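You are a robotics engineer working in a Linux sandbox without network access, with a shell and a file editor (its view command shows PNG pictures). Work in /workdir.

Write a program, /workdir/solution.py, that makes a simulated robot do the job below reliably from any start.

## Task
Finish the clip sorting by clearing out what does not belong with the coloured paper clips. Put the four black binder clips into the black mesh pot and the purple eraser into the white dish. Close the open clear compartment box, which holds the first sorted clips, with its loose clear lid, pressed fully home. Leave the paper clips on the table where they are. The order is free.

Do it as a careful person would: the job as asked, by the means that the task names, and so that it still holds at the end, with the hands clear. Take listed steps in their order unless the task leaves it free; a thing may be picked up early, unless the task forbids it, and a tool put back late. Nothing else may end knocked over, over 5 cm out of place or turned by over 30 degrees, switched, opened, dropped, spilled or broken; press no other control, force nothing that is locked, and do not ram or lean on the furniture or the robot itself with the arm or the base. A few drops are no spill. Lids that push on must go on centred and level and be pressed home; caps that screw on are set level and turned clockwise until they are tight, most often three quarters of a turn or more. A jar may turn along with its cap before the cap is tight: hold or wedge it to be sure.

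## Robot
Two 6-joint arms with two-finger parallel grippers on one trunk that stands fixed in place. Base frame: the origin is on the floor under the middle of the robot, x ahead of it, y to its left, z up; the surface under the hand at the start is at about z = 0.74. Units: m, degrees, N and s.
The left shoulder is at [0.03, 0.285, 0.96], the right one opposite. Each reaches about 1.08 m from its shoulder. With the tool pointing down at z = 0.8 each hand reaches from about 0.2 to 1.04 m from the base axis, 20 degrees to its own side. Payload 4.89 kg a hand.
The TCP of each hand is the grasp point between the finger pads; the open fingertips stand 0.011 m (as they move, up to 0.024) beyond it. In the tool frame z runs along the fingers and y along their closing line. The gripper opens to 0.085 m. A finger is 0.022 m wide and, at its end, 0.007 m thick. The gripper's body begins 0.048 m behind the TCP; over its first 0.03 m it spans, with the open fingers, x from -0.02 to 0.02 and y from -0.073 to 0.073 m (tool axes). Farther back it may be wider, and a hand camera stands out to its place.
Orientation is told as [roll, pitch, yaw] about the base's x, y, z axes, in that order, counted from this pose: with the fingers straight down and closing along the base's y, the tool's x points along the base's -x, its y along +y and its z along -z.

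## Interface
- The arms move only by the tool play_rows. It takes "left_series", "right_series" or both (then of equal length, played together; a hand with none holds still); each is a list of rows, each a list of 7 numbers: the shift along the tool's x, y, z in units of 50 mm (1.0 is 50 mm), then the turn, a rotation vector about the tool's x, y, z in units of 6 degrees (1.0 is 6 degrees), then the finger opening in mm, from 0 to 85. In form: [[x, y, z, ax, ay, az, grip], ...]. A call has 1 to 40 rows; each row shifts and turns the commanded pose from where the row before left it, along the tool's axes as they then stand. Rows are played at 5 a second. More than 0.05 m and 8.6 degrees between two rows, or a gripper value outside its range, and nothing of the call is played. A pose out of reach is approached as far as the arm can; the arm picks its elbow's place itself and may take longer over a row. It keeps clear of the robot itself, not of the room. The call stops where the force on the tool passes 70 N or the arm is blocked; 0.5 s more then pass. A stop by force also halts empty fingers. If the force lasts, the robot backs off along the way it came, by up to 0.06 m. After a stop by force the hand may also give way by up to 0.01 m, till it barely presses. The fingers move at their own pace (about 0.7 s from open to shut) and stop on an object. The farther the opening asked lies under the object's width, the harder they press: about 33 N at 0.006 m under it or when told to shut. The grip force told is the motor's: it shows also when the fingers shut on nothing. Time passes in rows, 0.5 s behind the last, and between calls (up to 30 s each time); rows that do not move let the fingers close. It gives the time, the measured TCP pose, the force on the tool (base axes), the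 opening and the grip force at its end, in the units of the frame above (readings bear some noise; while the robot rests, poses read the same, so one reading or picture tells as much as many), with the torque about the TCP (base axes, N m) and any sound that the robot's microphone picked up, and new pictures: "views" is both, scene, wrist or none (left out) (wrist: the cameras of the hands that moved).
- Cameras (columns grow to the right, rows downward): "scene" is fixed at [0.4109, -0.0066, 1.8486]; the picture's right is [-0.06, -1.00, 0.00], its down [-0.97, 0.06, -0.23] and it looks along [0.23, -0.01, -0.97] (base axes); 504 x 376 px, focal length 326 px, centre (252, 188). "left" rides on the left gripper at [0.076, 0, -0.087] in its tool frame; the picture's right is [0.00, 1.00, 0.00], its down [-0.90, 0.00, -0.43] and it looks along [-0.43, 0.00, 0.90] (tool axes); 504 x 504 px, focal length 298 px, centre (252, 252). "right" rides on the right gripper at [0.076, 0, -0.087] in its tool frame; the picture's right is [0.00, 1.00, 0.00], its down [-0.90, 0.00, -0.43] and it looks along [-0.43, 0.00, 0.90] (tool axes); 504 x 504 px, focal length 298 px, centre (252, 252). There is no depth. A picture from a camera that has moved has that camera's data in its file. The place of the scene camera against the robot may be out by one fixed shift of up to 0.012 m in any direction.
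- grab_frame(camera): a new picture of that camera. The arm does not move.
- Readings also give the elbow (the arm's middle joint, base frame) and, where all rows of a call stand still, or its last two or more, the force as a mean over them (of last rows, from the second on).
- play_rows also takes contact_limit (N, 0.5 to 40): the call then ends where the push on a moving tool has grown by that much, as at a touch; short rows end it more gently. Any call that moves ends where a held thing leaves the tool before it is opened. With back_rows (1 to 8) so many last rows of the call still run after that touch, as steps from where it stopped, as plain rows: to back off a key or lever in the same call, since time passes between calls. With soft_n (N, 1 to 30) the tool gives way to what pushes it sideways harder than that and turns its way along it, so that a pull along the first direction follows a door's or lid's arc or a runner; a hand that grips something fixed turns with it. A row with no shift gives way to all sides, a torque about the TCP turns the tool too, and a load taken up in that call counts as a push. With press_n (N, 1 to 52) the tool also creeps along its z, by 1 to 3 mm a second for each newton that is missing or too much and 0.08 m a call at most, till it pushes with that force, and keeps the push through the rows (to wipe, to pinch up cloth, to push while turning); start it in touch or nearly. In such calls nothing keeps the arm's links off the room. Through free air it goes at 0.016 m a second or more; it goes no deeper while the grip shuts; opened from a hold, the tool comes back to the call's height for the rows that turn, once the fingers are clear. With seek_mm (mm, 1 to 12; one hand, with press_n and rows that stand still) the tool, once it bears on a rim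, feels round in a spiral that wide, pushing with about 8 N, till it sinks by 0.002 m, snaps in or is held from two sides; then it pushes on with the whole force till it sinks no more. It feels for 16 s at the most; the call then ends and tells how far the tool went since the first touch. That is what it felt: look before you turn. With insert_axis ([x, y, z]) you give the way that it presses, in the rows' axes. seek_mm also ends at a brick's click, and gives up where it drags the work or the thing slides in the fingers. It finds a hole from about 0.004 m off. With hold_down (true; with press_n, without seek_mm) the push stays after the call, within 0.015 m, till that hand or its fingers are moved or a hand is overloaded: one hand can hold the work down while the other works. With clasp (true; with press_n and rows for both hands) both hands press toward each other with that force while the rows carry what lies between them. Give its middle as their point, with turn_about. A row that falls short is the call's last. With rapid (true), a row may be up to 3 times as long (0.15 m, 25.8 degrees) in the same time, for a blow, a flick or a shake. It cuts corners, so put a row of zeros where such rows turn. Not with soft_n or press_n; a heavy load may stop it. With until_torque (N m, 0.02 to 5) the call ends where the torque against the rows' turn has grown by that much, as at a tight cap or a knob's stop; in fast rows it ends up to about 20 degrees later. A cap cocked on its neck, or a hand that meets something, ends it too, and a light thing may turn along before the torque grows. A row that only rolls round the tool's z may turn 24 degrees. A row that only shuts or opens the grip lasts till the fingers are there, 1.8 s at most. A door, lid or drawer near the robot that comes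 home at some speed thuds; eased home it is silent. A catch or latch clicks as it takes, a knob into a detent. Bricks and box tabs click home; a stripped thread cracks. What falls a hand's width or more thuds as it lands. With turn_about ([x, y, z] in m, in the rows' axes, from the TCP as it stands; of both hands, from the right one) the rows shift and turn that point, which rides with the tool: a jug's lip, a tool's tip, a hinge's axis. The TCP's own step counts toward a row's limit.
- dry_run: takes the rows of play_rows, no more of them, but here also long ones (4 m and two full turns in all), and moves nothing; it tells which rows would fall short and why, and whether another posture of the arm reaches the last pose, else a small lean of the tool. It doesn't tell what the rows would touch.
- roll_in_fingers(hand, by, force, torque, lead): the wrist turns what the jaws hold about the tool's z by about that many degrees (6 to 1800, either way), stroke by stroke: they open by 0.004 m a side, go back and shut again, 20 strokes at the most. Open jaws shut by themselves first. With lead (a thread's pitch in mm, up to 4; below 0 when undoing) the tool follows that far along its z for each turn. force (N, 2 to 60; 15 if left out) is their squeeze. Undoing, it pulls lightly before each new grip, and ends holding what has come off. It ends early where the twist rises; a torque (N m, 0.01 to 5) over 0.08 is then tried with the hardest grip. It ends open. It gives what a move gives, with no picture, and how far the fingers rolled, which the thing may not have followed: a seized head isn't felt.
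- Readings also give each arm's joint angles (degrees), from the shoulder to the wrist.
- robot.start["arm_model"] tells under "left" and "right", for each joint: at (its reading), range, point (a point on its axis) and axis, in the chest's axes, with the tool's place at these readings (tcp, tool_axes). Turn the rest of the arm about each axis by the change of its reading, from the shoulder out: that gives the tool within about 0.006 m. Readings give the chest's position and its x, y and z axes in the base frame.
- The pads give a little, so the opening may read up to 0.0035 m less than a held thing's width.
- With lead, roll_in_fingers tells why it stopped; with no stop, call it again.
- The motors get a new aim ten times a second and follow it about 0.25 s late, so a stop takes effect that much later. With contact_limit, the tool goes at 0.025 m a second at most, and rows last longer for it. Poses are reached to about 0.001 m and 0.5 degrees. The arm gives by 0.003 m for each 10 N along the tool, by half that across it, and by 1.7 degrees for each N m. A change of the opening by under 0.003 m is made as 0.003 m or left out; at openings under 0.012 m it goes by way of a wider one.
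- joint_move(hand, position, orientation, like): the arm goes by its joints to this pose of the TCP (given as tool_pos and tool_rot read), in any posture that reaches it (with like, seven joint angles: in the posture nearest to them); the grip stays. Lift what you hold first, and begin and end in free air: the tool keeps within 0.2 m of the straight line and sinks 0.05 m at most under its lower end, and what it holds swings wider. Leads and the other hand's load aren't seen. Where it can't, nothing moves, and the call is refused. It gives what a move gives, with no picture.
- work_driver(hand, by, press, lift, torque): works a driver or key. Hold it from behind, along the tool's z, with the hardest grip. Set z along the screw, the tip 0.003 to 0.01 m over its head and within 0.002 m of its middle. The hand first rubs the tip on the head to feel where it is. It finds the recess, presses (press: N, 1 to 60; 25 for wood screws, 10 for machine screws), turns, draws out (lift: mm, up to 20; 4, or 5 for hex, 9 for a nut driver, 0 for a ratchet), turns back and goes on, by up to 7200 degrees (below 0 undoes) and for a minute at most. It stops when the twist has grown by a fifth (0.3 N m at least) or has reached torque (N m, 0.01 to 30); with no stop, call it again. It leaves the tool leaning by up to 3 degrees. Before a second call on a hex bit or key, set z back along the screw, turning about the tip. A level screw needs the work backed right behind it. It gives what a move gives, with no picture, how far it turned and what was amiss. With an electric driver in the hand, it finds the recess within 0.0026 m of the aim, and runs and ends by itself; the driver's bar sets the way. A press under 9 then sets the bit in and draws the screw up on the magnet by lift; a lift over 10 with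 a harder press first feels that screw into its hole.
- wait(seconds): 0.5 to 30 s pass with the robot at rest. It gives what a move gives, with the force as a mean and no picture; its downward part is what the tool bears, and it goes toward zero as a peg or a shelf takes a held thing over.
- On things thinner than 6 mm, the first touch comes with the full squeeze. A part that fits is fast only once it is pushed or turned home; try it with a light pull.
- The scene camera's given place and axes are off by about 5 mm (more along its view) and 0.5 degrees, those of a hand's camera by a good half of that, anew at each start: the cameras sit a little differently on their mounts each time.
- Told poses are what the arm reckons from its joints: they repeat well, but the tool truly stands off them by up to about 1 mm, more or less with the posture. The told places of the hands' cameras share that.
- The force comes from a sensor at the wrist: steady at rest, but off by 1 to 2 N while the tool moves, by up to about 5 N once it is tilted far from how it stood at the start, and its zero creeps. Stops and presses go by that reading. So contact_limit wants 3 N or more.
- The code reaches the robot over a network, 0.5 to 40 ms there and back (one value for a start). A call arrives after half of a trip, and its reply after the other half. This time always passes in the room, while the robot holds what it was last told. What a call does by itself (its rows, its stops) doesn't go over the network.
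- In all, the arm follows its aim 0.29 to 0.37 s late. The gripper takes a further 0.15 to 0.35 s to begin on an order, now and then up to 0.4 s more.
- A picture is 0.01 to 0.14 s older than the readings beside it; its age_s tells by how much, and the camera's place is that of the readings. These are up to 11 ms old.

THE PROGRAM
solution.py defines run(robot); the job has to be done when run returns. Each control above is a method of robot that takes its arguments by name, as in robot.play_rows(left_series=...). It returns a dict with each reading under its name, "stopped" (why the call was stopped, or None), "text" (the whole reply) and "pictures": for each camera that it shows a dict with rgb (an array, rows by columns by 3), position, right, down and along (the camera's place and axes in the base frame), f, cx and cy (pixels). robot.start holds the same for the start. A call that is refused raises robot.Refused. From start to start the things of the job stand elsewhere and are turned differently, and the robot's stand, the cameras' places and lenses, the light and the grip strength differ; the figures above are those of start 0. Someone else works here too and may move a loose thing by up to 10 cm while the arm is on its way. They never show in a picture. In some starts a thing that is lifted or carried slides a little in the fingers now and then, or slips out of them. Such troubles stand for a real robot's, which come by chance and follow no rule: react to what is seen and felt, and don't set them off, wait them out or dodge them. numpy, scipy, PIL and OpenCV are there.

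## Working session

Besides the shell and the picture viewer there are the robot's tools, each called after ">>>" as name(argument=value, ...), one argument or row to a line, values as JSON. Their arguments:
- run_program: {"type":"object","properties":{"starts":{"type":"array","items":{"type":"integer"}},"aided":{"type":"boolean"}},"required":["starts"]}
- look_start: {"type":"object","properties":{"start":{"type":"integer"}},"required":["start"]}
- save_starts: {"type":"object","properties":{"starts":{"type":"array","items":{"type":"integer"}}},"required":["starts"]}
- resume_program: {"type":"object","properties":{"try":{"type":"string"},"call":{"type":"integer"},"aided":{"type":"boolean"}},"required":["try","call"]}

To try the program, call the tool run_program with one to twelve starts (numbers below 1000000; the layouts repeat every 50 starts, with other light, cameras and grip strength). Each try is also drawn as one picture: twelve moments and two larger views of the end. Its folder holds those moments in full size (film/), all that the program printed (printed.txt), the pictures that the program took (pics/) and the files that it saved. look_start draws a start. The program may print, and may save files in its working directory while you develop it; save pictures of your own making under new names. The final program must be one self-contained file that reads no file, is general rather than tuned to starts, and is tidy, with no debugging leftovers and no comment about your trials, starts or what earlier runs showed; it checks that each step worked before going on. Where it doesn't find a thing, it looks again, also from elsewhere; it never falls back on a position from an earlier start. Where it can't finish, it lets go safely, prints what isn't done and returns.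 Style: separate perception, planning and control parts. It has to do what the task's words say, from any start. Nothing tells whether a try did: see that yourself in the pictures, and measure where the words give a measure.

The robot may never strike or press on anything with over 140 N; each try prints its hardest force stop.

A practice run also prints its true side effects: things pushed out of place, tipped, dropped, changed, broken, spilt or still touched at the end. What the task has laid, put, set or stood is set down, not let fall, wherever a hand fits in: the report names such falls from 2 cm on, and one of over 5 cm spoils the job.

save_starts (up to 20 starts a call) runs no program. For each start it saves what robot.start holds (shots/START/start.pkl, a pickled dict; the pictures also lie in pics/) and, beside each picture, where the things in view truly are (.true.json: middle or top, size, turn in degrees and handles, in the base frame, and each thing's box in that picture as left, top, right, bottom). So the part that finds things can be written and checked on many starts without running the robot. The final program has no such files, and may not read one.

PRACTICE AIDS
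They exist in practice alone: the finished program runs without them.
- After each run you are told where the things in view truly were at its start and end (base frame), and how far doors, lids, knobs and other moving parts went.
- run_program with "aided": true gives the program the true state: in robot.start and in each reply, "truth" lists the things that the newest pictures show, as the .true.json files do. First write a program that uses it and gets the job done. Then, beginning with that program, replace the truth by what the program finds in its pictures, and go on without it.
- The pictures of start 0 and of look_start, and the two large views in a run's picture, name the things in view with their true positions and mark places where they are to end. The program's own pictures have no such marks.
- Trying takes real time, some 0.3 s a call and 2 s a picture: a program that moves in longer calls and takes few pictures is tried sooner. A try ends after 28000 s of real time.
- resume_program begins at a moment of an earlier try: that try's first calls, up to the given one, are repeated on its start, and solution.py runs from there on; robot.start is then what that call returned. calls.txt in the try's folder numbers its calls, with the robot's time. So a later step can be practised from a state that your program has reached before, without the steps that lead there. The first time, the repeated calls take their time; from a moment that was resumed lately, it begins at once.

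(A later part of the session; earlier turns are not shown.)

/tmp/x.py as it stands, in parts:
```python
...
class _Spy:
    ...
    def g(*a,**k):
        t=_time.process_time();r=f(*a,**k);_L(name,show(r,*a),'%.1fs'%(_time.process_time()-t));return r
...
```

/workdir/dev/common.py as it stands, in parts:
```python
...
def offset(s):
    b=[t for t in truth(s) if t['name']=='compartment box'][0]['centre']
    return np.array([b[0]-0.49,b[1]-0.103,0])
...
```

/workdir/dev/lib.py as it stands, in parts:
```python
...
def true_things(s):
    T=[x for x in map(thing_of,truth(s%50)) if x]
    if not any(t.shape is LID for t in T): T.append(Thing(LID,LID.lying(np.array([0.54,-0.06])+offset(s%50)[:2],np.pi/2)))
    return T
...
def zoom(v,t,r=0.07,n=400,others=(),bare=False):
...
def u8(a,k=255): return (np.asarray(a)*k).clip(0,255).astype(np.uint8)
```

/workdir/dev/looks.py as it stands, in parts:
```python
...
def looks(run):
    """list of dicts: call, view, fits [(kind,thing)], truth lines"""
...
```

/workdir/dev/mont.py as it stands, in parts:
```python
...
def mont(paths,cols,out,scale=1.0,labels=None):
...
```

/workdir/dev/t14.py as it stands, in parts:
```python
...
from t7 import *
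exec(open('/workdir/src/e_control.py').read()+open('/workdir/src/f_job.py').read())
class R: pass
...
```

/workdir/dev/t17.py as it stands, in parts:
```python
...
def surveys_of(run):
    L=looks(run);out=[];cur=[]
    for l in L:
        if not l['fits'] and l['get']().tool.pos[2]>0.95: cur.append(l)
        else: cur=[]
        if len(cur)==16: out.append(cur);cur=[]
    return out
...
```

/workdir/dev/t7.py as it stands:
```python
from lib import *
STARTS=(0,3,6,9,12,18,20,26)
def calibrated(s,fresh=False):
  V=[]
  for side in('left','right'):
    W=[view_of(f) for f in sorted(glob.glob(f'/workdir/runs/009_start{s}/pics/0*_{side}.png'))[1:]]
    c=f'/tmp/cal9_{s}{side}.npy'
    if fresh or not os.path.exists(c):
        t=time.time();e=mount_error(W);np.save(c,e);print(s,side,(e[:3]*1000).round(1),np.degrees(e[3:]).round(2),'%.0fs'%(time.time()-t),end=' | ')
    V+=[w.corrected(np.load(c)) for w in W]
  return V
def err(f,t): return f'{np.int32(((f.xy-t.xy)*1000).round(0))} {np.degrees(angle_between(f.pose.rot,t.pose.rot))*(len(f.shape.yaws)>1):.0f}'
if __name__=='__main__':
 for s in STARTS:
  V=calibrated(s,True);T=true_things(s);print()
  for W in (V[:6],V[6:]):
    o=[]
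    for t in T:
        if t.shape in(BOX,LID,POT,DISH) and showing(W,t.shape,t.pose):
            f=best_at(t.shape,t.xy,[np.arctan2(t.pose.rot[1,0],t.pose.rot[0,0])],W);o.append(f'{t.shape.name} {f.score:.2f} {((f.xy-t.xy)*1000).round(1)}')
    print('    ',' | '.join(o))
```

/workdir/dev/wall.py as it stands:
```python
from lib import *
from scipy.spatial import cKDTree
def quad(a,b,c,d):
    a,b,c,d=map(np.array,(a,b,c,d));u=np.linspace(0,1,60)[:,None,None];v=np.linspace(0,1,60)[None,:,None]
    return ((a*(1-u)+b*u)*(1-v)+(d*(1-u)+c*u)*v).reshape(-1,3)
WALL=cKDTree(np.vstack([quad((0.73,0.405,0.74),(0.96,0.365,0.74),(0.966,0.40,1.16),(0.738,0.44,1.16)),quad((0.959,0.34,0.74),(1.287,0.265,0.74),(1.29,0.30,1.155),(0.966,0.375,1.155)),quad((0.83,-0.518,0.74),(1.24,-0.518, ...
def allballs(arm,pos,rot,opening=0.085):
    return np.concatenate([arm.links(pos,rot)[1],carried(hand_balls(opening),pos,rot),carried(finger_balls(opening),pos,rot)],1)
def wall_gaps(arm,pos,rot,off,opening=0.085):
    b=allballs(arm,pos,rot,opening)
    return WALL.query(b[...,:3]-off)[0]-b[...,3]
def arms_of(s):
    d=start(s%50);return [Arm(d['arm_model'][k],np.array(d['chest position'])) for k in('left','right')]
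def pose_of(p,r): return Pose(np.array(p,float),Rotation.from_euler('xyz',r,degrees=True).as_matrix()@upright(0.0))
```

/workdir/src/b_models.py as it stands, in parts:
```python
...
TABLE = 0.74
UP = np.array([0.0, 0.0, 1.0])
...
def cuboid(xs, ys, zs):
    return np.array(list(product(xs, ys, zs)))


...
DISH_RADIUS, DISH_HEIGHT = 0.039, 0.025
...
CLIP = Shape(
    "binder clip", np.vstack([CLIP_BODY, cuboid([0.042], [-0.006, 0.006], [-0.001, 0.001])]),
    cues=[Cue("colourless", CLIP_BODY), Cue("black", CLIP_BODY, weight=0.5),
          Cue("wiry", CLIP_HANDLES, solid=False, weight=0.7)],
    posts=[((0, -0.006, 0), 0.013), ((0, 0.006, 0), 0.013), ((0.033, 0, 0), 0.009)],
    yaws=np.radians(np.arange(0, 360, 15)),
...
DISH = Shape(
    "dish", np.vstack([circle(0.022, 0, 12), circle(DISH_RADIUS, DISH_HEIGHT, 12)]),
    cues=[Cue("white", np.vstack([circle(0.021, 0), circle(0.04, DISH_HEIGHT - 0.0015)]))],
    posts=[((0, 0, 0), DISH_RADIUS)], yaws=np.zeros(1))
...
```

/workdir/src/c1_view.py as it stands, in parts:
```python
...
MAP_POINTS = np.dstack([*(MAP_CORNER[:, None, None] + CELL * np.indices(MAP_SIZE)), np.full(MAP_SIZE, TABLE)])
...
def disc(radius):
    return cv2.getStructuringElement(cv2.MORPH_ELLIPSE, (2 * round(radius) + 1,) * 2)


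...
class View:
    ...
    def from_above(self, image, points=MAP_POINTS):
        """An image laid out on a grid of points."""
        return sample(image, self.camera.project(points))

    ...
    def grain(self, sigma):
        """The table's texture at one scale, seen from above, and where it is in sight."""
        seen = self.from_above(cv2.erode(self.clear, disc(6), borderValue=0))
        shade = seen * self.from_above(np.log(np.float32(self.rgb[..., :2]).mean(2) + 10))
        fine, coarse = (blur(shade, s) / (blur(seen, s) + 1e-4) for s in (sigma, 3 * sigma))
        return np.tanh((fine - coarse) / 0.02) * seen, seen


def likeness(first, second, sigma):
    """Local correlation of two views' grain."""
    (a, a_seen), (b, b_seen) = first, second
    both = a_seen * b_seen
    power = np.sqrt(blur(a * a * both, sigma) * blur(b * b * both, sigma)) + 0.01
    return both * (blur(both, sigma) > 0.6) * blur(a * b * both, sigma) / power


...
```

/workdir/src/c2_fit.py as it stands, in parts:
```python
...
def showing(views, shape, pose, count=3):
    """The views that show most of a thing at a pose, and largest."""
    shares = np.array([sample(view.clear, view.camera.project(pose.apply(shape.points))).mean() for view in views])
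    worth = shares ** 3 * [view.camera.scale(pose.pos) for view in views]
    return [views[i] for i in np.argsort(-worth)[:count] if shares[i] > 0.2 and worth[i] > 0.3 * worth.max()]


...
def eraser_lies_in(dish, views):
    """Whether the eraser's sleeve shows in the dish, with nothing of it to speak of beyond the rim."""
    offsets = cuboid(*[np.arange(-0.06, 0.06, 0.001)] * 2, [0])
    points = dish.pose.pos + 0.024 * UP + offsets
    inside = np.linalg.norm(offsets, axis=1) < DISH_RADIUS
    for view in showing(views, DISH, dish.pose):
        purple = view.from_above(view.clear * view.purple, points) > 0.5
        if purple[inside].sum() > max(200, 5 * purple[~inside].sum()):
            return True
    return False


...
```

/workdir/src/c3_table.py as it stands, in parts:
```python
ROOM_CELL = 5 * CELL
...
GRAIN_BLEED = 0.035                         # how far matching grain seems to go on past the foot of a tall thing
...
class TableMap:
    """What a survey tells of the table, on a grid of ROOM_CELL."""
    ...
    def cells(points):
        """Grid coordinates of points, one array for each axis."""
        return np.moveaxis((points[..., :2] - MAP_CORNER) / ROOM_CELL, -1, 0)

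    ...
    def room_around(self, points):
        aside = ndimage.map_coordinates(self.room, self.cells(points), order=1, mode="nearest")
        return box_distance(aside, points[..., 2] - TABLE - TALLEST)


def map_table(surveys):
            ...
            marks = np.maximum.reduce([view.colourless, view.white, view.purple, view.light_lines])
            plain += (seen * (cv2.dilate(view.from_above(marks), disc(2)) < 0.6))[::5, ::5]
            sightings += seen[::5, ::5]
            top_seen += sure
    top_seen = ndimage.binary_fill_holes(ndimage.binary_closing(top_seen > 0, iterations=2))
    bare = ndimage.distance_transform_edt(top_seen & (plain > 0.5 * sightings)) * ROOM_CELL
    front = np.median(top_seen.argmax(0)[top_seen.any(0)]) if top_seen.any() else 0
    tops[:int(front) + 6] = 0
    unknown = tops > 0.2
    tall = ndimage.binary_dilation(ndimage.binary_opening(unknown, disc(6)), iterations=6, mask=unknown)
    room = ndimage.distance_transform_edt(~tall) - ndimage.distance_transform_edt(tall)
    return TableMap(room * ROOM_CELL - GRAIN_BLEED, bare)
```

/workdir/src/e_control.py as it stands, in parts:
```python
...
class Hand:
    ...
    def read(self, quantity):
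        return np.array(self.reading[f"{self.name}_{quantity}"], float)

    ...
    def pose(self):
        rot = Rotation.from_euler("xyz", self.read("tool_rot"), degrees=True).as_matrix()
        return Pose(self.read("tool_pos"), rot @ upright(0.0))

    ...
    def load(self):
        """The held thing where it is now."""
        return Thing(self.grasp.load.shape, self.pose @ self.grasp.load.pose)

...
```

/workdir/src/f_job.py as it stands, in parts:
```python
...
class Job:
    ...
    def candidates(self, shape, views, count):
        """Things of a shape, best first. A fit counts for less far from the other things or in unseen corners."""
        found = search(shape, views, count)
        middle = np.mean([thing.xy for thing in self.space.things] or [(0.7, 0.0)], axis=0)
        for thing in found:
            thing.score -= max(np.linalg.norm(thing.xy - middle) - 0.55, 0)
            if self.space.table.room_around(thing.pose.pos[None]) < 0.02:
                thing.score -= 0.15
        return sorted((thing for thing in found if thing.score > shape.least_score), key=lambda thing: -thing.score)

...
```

```bash
cd /workdir/dev; cat > t20.py <<'E'
from wall import *
def show(M,off,k=3):
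    im=cv2.resize(np.dstack([u8(M.bare/0.08),u8(M.bare>0,90),u8(M.room<0,200)]),None,fx=k,fy=k,interpolation=cv2.INTER_NEAREST)
    for l in (((0.73,0.405),(0.96,0.365)),((0.738,0.44),(0.966,0.40)),((0.959,0.34),(1.287,0.265)),((0.83,-0.518),(1.24,-0.518)),((0.83,-0.518),(0.83,-0.76))):
        c=TableMap.cells(np.array(l)+off[:2]).T[:,::-1]*k+k//2;cv2.polylines(im,[np.int32(c)],False,(255,255,255),1)
    return im[::-1,::-1][:105*k].copy()
if __name__=='__main__':
  ims=[]
  for a in sys.argv[1:]:
    run,ks=a.split(':');s=int(run.split('start')[1])
    for k in ks.split(','):
        room,bare=pickle.load(open(f'/workdir/runs/{run}/map{k}.pkl','rb'));ims.append(show(TableMap(np.float32(room),np.float32(bare)),offset(s%50)))
  mont(ims,3,'/workdir/view/h.png',1)
E
cd ..; python3 dev/t20.py 011_start55:1,2,3 011_start58:1,2,3 011_start57:1,2 011_start56:1; cat dev/common.py | head -40
```

```text
import json,pickle,numpy as np,cv2,os
def start(s): return pickle.load(open(f'/workdir/shots/{s}/start.pkl','rb'))
def truth(s):
    th={}
    for c in ('scene','left','right'):
        for t in json.load(open(f'/workdir/shots/{s}/pics/000_{c}.true.json'))['things']:
            th[(t['name'],tuple(t['centre']))]=t
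    return list(th.values())
def offset(s):
    b=[t for t in truth(s) if t['name']=='compartment box'][0]['centre']
    return np.array([b[0]-0.49,b[1]-0.103,0])
def proj(p,P):
    d=np.asarray(P,float)-p['position']
    z=d@p['along']
    return np.stack([p['cx']+p['f']*(d@p['right'])/z,p['cy']+p['f']*(d@p['down'])/z],-1)
def ray(p,uv):
    uv=np.asarray(uv,float)
    return p['along']+((uv[...,0:1]-p['cx'])*p['right']+(uv[...,1:2]-p['cy'])*p['down'])/p['f']
def ortho(p,x0,x1,y0,y1,res,z=0.74):
    xs=np.arange(x1,x0,-res);ys=np.arange(y1,y0,-res)
    X,Y=np.meshgrid(xs,ys,indexing='ij')
    uv=proj(p,np.stack([X,Y,np.full_like(X,z)],-1)).astype(np.float32)-0.5
    return cv2.remap(p['rgb'],uv[...,0],uv[...,1],cv2.INTER_CUBIC)
def loadpic(path):
    p={k:(np.array(v) if isinstance(v,list) else v) for k,v in json.load(open(path[:-4]+'.json')).items()}
    p['rgb']=cv2.imread(path)[...,::-1].copy()
    return p
from dataclasses import replace
```

View /workdir/view/h.png

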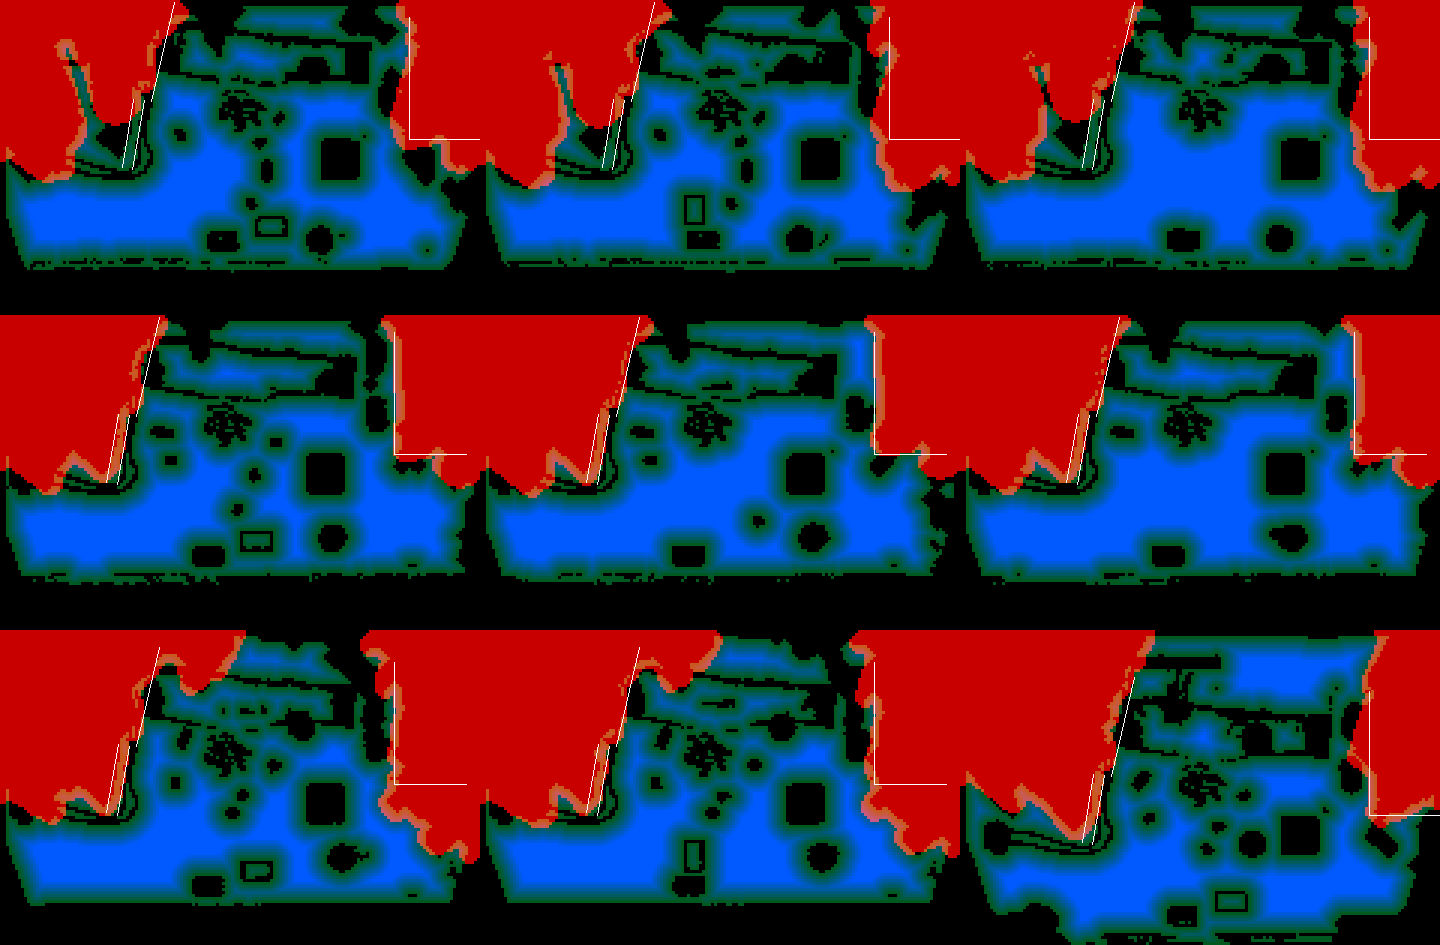

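```bash
cd /workdir/dev; cat t16.py; cat > t21.py <<'E'
from t17 import *
import pickle
def raw(surveys):
    points = MAP_POINTS[::5, ::5]
    out=[]
    for views in surveys:
        grains = [view.grain(1.0) for view in views]
        agreed = np.zeros((len(views), *points.shape[:2]), bool)
        for i, j in combinations(range(len(views)), 2):
            if np.linalg.norm(views[i].camera.pose.pos - views[j].camera.pose.pos) > 0.1:
                agreed[[i, j]] |= ndimage.binary_opening(likeness(grains[i], grains[j], 7)[::5, ::5] > 0.5, iterations=2)
        out+=[(v.camera.pose.pos,a,g[1][::5,::5]>0) for v,a,g in zip(views,agreed,grains)]
    return out
if __name__=='__main__':
  D={}
  for s in (51,52,54,55,56,57,58,59):
    for k,S in enumerate(surveys_of(f'runs/011_start{s}')[:2]):
        V=[l['get']() for l in S];D[s,k]=raw([V[:8],V[8:]])
  pickle.dump(D,open('/tmp/raw.pkl','wb'))
E
cd ..; time python3 dev/t21.py
cat > dev/t22.py <<'E'
from wall import *
D=pickle.load(open('/tmp/raw.pkl','rb'));points=MAP_POINTS[::5,::5];shares=np.linspace(0,1,80)[:,None,None]
def tops_of(R):
    tops=np.full(points.shape[:2],np.inf)
    for c,sure,seen in R:
        rays=(points[sure]*(1-shares)+c*shares).reshape(-1,3)
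        np.minimum.at(tops,tuple(np.int32(TableMap.cells(rays).round())),rays[:,2]-TABLE)
    return tops
def fin(im,off,k=3):
    im=cv2.resize(im,None,fx=k,fy=k,interpolation=cv2.INTER_NEAREST)
    for l in (((0.73,0.405),(0.96,0.365)),((0.738,0.44),(0.966,0.40)),((0.959,0.34),(1.287,0.265)),((0.83,-0.518),(1.24,-0.518)),((0.83,-0.518),(0.83,-0.76))):
        c=TableMap.cells(np.array(l)+off[:2]).T[:,::-1]*k+k//2;cv2.polylines(im,[np.int32(c)],False,(255,255,255),1)
    return im[::-1,::-1][:105*k].copy()
if __name__=='__main__':
    ims=[fin(cv2.applyColorMap(u8(np.minimum(tops_of(D[k]),0.4)/0.4),cv2.COLORMAP_JET),offset(k[0]%50)) for k in [(55,0),(55,1),(51,0),(52,0),(54,0),(56,0),(57,0),(58,0),(59,0)]]
    mont(ims,3,'view/h.png',1)
E
python3 dev/t22.py
```

```text
from wall import *
def survey_views(run,n=0):
    err=pickle.load(open(run+'/map.pkl','rb'))[2]
    return [[view_of(f).corrected(e) for f in sorted(glob.glob(f'{run}/pics/*_{side}.png'))[1:9]] for side,e in zip(('left','right'),err)]
def raw_tops(surveys):
    points = MAP_POINTS[::5, ::5]
    tops = np.full(points.shape[:2], np.inf)
    shares = np.linspace(0, 1, 80)[:, None, None];seen_=np.zeros(tops.shape)
    for views in surveys:
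        grains = [view.grain(1.0) for view in views]
        agreed = np.zeros((len(views), *tops.shape), bool)
        for i, j in combinations(range(len(views)), 2):
            if np.linalg.norm(views[i].camera.pose.pos - views[j].camera.pose.pos) > 0.1:
                agreed[[i, j]] |= ndimage.binary_opening(likeness(grains[i], grains[j], 7)[::5, ::5] > 0.5, iterations=2)
        for view, sure in zip(views, agreed):
            rays = (points[sure] * (1 - shares) + view.camera.pose.pos * shares).reshape(-1, 3)
            np.minimum.at(tops, tuple(np.int32(TableMap.cells(rays[:, :2]).round())), rays[:, 2] - TABLE)
            seen_+=sure
    return tops,seen_
def show(tops,off,k=5):
    im=cv2.resize(cv2.applyColorMap(u8(tops.clip(0,1)/0.46),cv2.COLORMAP_TURBO),None,fx=k,fy=k,interpolation=cv2.INTER_NEAREST)
    for l in (((0.73,0.405),(0.96,0.365)),((0.738,0.44),(0.966,0.40)),((0.959,0.34),(1.287,0.265)),((0.83,-0.518),(1.24,-0.518)),((0.83,-0.518),(0.83,-0.76))):
        c=TableMap.cells(np.array(l)+off[:2]).T[:,::-1]*k+k//2;cv2.polylines(im,[np.int32(c)],False,(255,255,255),1)
    return im[::-1,::-1][:110*k].copy()
if __name__=='__main__':
  ims=[]
  for run in sys.argv[1:]:
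    S=survey_views(run);off=offset(int(run.split('start')[1])%50)
    t,sn=raw_tops(S);M=map_table(S)
    ims+=[show(t,off,4),show((M.room<0).sum(2)*0.01,off,4)]
  mont(ims,2,'view/h.png',1)
  mont([v.rgb[...,::-1] for v in S[0]],4,'view/g.png',0.7)
real	0m32.108s
user	0m30.632s
sys	0m1.300s
```

View /workdir/view/h.png

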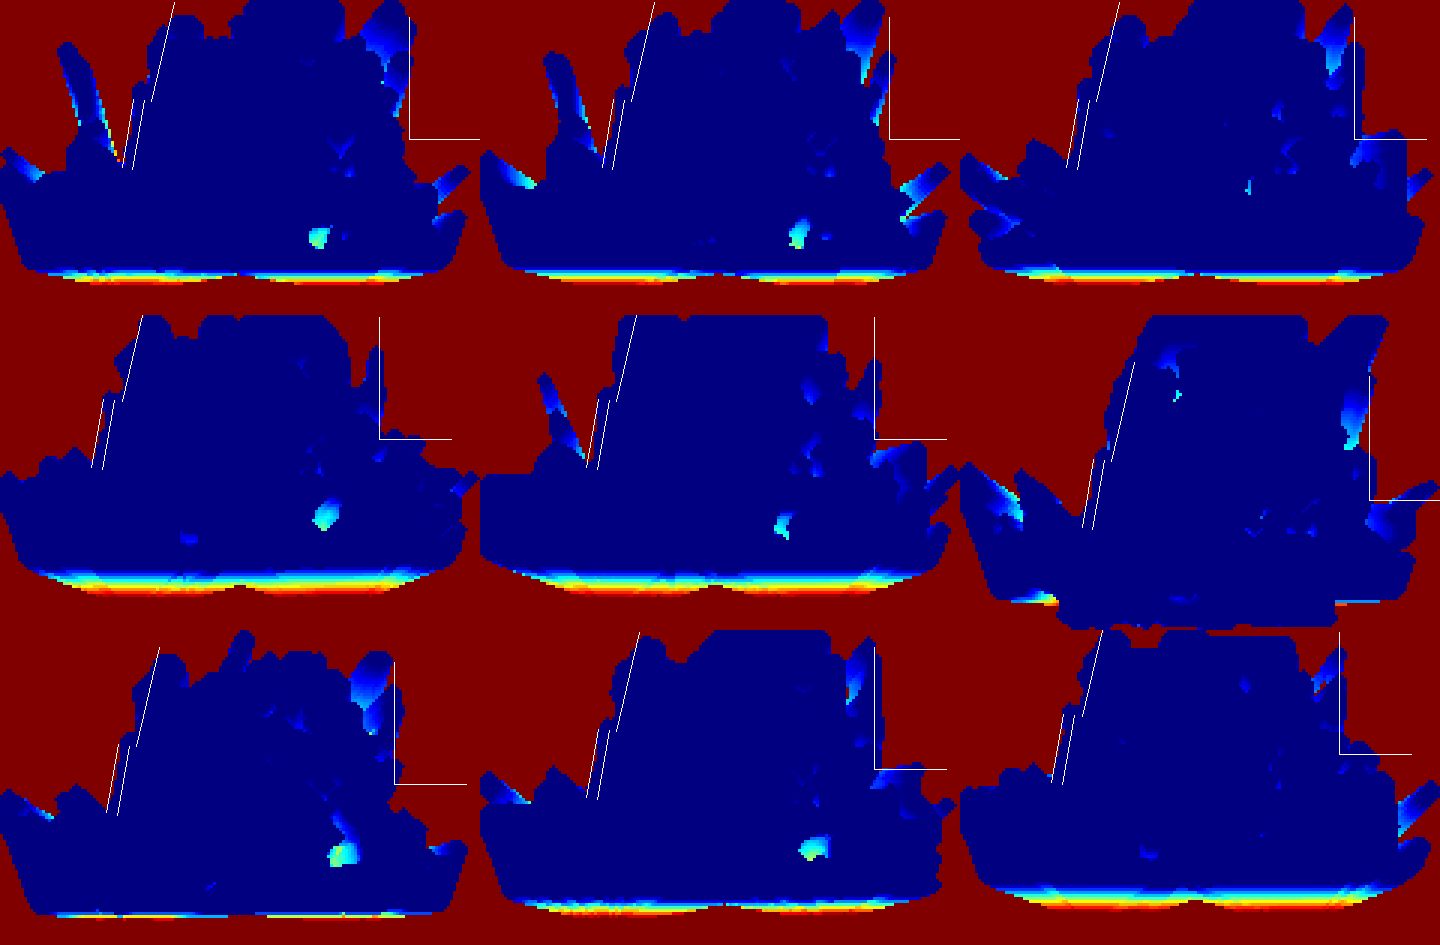

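```bash
cd /workdir; python3 - <<'E'
p='src/c3_table.py';s=open(p).read()
s=s.replace('''    unknown = tops > 0.2
    tall = ndimage.binary_dilation(ndimage.binary_opening(unknown, disc(6)), iterations=6, mask=unknown)
''','''    unknown = tops > 0.25
    tall = ndimage.binary_propagation(ndimage.binary_opening(unknown, disc(6)), mask=unknown)
''')
open(p,'w').write(s)
E
cat > dev/t23.py <<'E'
from t22 import *
for k,R in D.items():
    tops=tops_of(R);ts=sum(r[1] for r in R)>0
    front=np.median(ts.argmax(0)[ts.any(0)]);tops[:int(front)+6]=0
    unknown=tops>0.25;tall=ndimage.binary_propagation(ndimage.binary_opening(unknown, disc(6)), mask=unknown)
    room=(ndimage.distance_transform_edt(~tall)-ndimage.distance_transform_edt(tall))*ROOM_CELL-GRAIN_BLEED
    M=TableMap(room,room);off=offset(k[0]%50);W=WALL.data+off;W=W[(W[:,2]>0.85)&(W[:,0]<1.15)];r=M.room_around(W)
    T=true_things(k[0]);rt=[(M.room_around(t.pose.pos[None])[0].round(2),WALL.query(t.pose.pos-off)[0].round(2)) for t in T]
    print(k,'left max %.3f right max %.3f'%(r[W[:,1]>0].max(),r[W[:,1]<0].max()),[(float(a),float(b)) for a,b in sorted(rt)[:3]])
E
python3 dev/t23.py
```

```text
Traceback (most recent call last):
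  File "/workdir/dev/t23.py", line 8, in <module>
    T=true_things(k[0]);rt=[(M.room_around(t.pose.pos[None])[0].round(2),WALL.query(t.pose.pos-off)[0].round(2)) for t in T]
                                                                         ^^^^^^^^^^^^^^^^^^^^^^^^^^^^^^^^^^^
AttributeError: 'float' object has no attribute 'round'
```

```bash
cd /workdir; sed -i 's/WALL.query(t.pose.pos-off)\[0\].round(2)/round(WALL.query(t.pose.pos-off)[0],2)/' dev/t23.py; python3 dev/t23.py; sed -n '1,60p' runs/011_start57/log.txt | grep -v "^  #\|truth\|plan_path" | cut -c1-330
```

```text
(51, 0) left max 0.028 right max 0.011 [(0.14, 0.15), (0.16, 0.16), (0.25, 0.26)]
(51, 1) left max 0.016 right max 0.010 [(0.14, 0.15), (0.15, 0.16), (0.24, 0.26)]
(52, 0) left max 0.007 right max 0.001 [(0.08, 0.11), (0.13, 0.25), (0.14, 0.15)]
(52, 1) left max -0.004 right max -0.007 [(0.09, 0.11), (0.13, 0.25), (0.14, 0.15)]
(54, 0) left max 0.015 right max 0.000 [(0.1, 0.22), (0.23, 0.22), (0.26, 0.27)]
(54, 1) left max 0.027 right max 0.009 [(0.1, 0.22), (0.23, 0.22), (0.26, 0.36)]
(55, 0) left max 0.024 right max -0.013 [(0.13, 0.14), (0.27, 0.32), (0.29, 0.43)]
(55, 1) left max 0.019 right max -0.010 [(0.13, 0.14), (0.21, 0.32), (0.3, 0.43)]
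(56, 0) left max 0.025 right max 0.023 [(0.11, 0.1), (0.17, 0.18), (0.31, 0.38)]
(56, 1) left max 0.010 right max 0.001 [(0.1, 0.1), (0.17, 0.18), (0.31, 0.38)]
(57, 0) left max 0.014 right max 0.005 [(0.14, 0.15), (0.17, 0.18), (0.2, 0.3)]
(57, 1) left max 0.004 right max -0.002 [(0.14, 0.15), (0.17, 0.18), (0.2, 0.3)]
(58, 0) left max 0.017 right max 0.010 [(0.11, 0.11), (0.15, 0.22), (0.16, 0.17)]
(58, 1) left max 0.016 right max 0.010 [(0.12, 0.11), (0.16, 0.17), (0.22, 0.22)]
(59, 0) left max 0.011 right max 0.025 [(0.13, 0.13), (0.16, 0.3), (0.17, 0.17)]
(59, 1) left max -0.002 right max 0.005 [(0.13, 0.13), (0.14, 0.3), (0.16, 0.17)]
mount_error [0.0035, 0.0022, 0.0019, -0.0024, -0.0031, -0.004] 4.7s
mount_error [0.0002, 0.0006, -0.0058, 0.0006, 0.0035, -0.0078] 4.9s
search pot [([0.53, -0.34], 0.9)] 1.0s
search dish [([0.96, -0.2], 0.9), ([0.73, -0.72], 0.8), ([0.73, -0.75], 0.68)] 0.5s
search box [([0.44, 0.1], 0.81), ([0.73, -0.74], 0.75)] 4.6s
eraser_lies_in False 0.0s
search eraser [([0.93, 0.18], 0.98), ([0.95, 0.17], 0.73)] 3.1s
search lid [([0.49, -0.06], 0.82)] 3.7s
search binder clip [([0.68, 0.02], 0.88), ([0.74, -0.02], 0.83), ([0.84, -0.12], 0.8), ([0.78, 0.2], 0.79), ([1.28, -0.0], 0.72), ([1.28, 0.22], 0.62)] 14.0s
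STOCK 27s 
    pot 0.90 [0.533, -0.3431, 0.74] [0.0, 0.0, 0.0] 
    dish 0.90 [0.9562, -0.2032, 0.74] [0.0, 0.0, 0.0] 
    box 0.81 [0.4401, 0.0995, 0.74] [89.9, 0.0, 0.0] 
    eraser 0.98 [0.9293, 0.1799, 0.746] [155.9, 0.0, 0.0] 
    lid 0.82 [0.4907, -0.0592, 0.74] [89.9, 0.0, 0.0] 
    binder clip 0.88 [0.684, 0.0191, 0.7469] [176.1, 8.0, 0.0] 
    binder clip 0.83 [0.7371, -0.0179, 0.7469] [29.5, 8.0, 0.0] 
    binder clip 0.80 [0.8417, -0.12, 0.7469] [165.8, 8.0, 0.0] 
    binder clip 0.79 [0.78, 0.204, 0.7469] [96.2, 8.0, 0.0] 
    alike [] in dish False out 4
plan_transfer lid 0.82 [0.4907, -0.0592, 0.74] [89.9, 0.0, 0.0] -> side 1.0 w0.059 c0.0/0.0 axis[ 0.  0. -1.] relay None 0.0s
```

```bash
cd /workdir; for s in 51 52 54 55 56 57 59; do echo == $s; awk '/^search (lid|binder|box)/{if(!near)print} /^search pot/{near=0} /SETBACK/{print}' runs/011_start$s/log.txt | grep -v " 0\.[0-9]s$" | sed 's/[][(),]//g; s/search //' | cut -c1-150; done
```

```text
== 51
box 0.49 0.1 0.87 0.49 0.07 0.65 4.9s
lid 0.54 -0.06 0.85 4.0s
binder clip 0.88 -0.09 0.89 0.78 0.23 0.87 0.74 -0.04 0.84 0.68 0.0 0.82 0.93 0.05 0.62 14.6s
SETBACK the binder clip slipped from the fingers
box 0.49 0.1 0.72 4.6s
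binder clip 0.78 0.23 0.87 0.67 -0.0 0.86 0.88 -0.09 0.85 13.5s
box 0.49 0.1 0.69 4.7s
binder clip 0.93 0.05 0.63 0.91 0.1 0.61 13.8s
== 52
box 0.54 0.15 0.83 0.83 -0.69 0.7 5.1s
lid 0.59 -0.01 0.86 4.0s
binder clip 0.91 0.28 0.94 0.63 0.09 0.88 0.85 0.01 0.87 0.94 -0.06 0.8 0.2 0.26 0.64 10.0s
SETBACK the binder clip slipped from the fingers
box 0.54 0.15 0.78 0.83 -0.69 0.77 0.83 -0.72 0.63 0.83 -0.66 0.62 4.4s
binder clip 0.91 0.28 0.95 0.94 -0.06 0.89 0.71 -0.27 0.87 9.9s
box 0.83 -0.69 0.7 4.9s
binder clip 0.19 0.26 0.61 10.9s
== 54
box 0.54 0.1 0.78 0.83 -0.74 0.62 4.9s
lid 0.84 -0.76 0.86 0.59 -0.06 0.86 4.0s
binder clip 0.94 -0.16 0.94 0.91 0.14 0.94 0.66 -0.0 0.88 0.84 -0.02 0.8 12.8s
box 0.83 -0.74 0.66 0.54 0.1 0.65 4.8s
binder clip  13.3s
== 55
box 0.49 0.05 0.78 5.1s
lid 0.54 -0.11 0.79 4.1s
binder clip 0.62 -0.04 0.91 0.84 0.19 0.86 0.9 -0.13 0.81 0.82 -0.07 0.76 14.9s
SETBACK the lid does not snap on
box 0.49 0.05 0.75 0.49 0.02 0.61 4.6s
lid 0.6 0.08 0.81 3.8s
binder clip 0.62 -0.04 0.9 0.84 0.19 0.86 0.9 -0.13 0.8 0.82 -0.07 0.74 1.04 -0.21 0.64 13.8s
box 0.49 0.05 0.74 4.8s
binder clip 1.04 -0.21 0.64 16.1s
== 56
box 0.34 0.05 0.82 5.5s
lid 0.39 -0.11 0.83 3.9s
binder clip 0.56 -0.03 0.93 0.67 0.16 0.91 0.64 -0.07 0.89 0.74 -0.15 0.85 0.89 -0.2 0.68 0.89 -0.17 0.65 10.8s
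box 0.34 0.05 0.77 0.63 -0.79 0.76 5.0s
binder clip 0.89 -0.17 0.64 1.18 0.21 0.62 13.8s
== 57
box 0.44 0.1 0.81 0.73 -0.74 0.75 4.6s
lid 0.49 -0.06 0.82 3.7s
binder clip 0.68 0.02 0.88 0.74 -0.02 0.83 0.84 -0.12 0.8 0.78 0.2 0.79 1.28 -0.0 0.72 1.28 0.22 0.62 14.0s
SETBACK the lid does not snap on
box 0.44 0.1 0.83 0.73 -0.74 0.74 0.44 0.06 0.6 4.5s
lid 0.54 0.08 0.88 3.7s
binder clip 0.68 0.02 0.82 0.78 0.21 0.82 0.74 -0.02 0.81 0.84 -0.12 0.75 1.28 -0.0 0.68 1.27 0.25 0.62 15.6s
binder clip 0.84 0.2 0.88 1.3s
binder clip 0.86 0.2 0.88 1.5s
box 0.44 0.1 0.74 0.73 -0.74 0.71 4.7s
binder clip 1.29 -0.0 0.71 12.7s
== 59
box 0.54 0.15 0.83 0.83 -0.69 0.66 5.0s
lid 0.59 -0.01 0.87 0.84 -0.7 0.74 3.9s
binder clip 0.9 0.25 0.94 0.79 0.02 0.89 0.94 -0.04 0.89 0.76 0.09 0.87 1.12 -0.7 0.63 10.8s
SETBACK the eraser is not seen in the dish
box 0.54 0.15 0.77 4.5s
binder clip 0.98 0.1 0.63 14.1s
```

```bash
cd /workdir; for s in 51 52 54 55 56 57 58 59; do grep -B9 "^eraser_lies_in" runs/011_start$s/log.txt | grep -B8 -A0 "^eraser_lies" | awk '/pic/{p=$1} /^search box/{p=""} /^eraser_lies/{if(p)print "'$s'",p,$2}'; done; cat > dev/t24.py <<'E'
from looks import *
ims=[]
for s in (51,52,54,55,56,57,58,59):
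    L=looks(f'runs/011_start{s}');k=max(i for i,l in enumerate(L) if any(t and t.shape is DISH for _,t in l['fits']))
    dish=[t for _,t in L[k]['fits'] if t and t.shape is DISH][0];v=L[k+1]['get']()
    ims.append(np.vstack([zoom(v,dish,0.07,240,bare=True),zoom(type('V',(),dict(camera=v.camera,rgb=u8(np.dstack([v.purple*v.clear]*3)))),dish,0.07,240)]))
    offsets = cuboid(*[np.arange(-0.06, 0.06, 0.001)] * 2, [0]);points = dish.pose.pos + 0.024 * UP + offsets;inside = np.linalg.norm(offsets, axis=1) < DISH_RADIUS
    purple = v.from_above(v.clear * v.purple, points) > 0.5;print(s,purple[inside].sum(),purple[~inside].sum(),len(showing([v],DISH,dish.pose)))
mont(ims,8,'view/g.png',0.8)
E
python3 dev/t24.py
```

```text
51 #187 True
52 #186 True
54 #131 True
55 #216 True
56 #158 True
57 #236 True
58 #389 True
59 #157 False
51 725 0 1
52 1716 0 1
54 855 0 1
55 812 0 1
56 776 0 1
57 807 0 1
58 862 158 1
59 858 216 1
```

View /workdir/view/g.png

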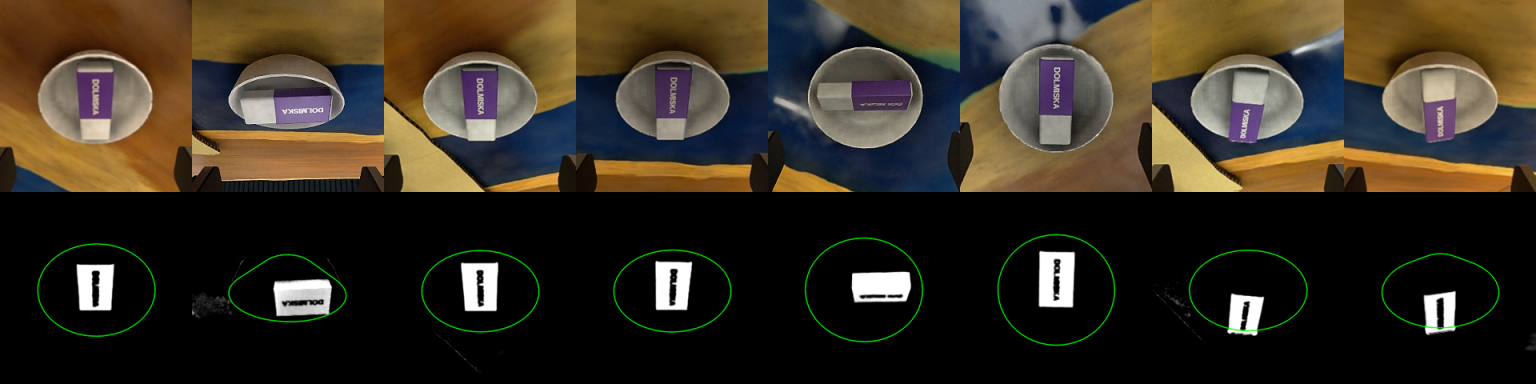

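```bash
cd /workdir; sed -i 's/0.024 \* UP + offsets/0.029 * UP + offsets/' dev/t24.py src/c2_fit.py; sed -i 's/max(200, 5 \* purple/max(200, 3 * purple/' src/c2_fit.py; python3 dev/t24.py; python3 - <<'E'
p='src/f_job.py';s=open(p).read()
s=s.replace('''            if self.space.table.room_around(thing.pose.pos[None]) < 0.02:
                thing.score -= 0.15''','''            if self.space.table.room_around(thing.pose.pos[None]) < 0:
                thing.score -= 0.3''')
open(p,'w').write(s)
E
cat > dev/t25.py <<'E'
from looks import *
ims=[]
for s in (51,58):
    L=looks(f'runs/011_start{s}')
    for l in L:
        for k,t in l['fits']:
            if t and t.shape is CLIP and k=='find_again' and len(ims)<8: ims.append(zoom(l['get'](),t,0.04,380,bare=len(ims)%4!=3))
mont(ims,4,'view/g.png',1)
E
python3 dev/t25.py
```

```text
51 674 0 1
52 1416 28 1
54 770 0 1
55 742 0 1
56 720 0 1
57 758 0 1
58 913 0 1
59 934 16 1
```

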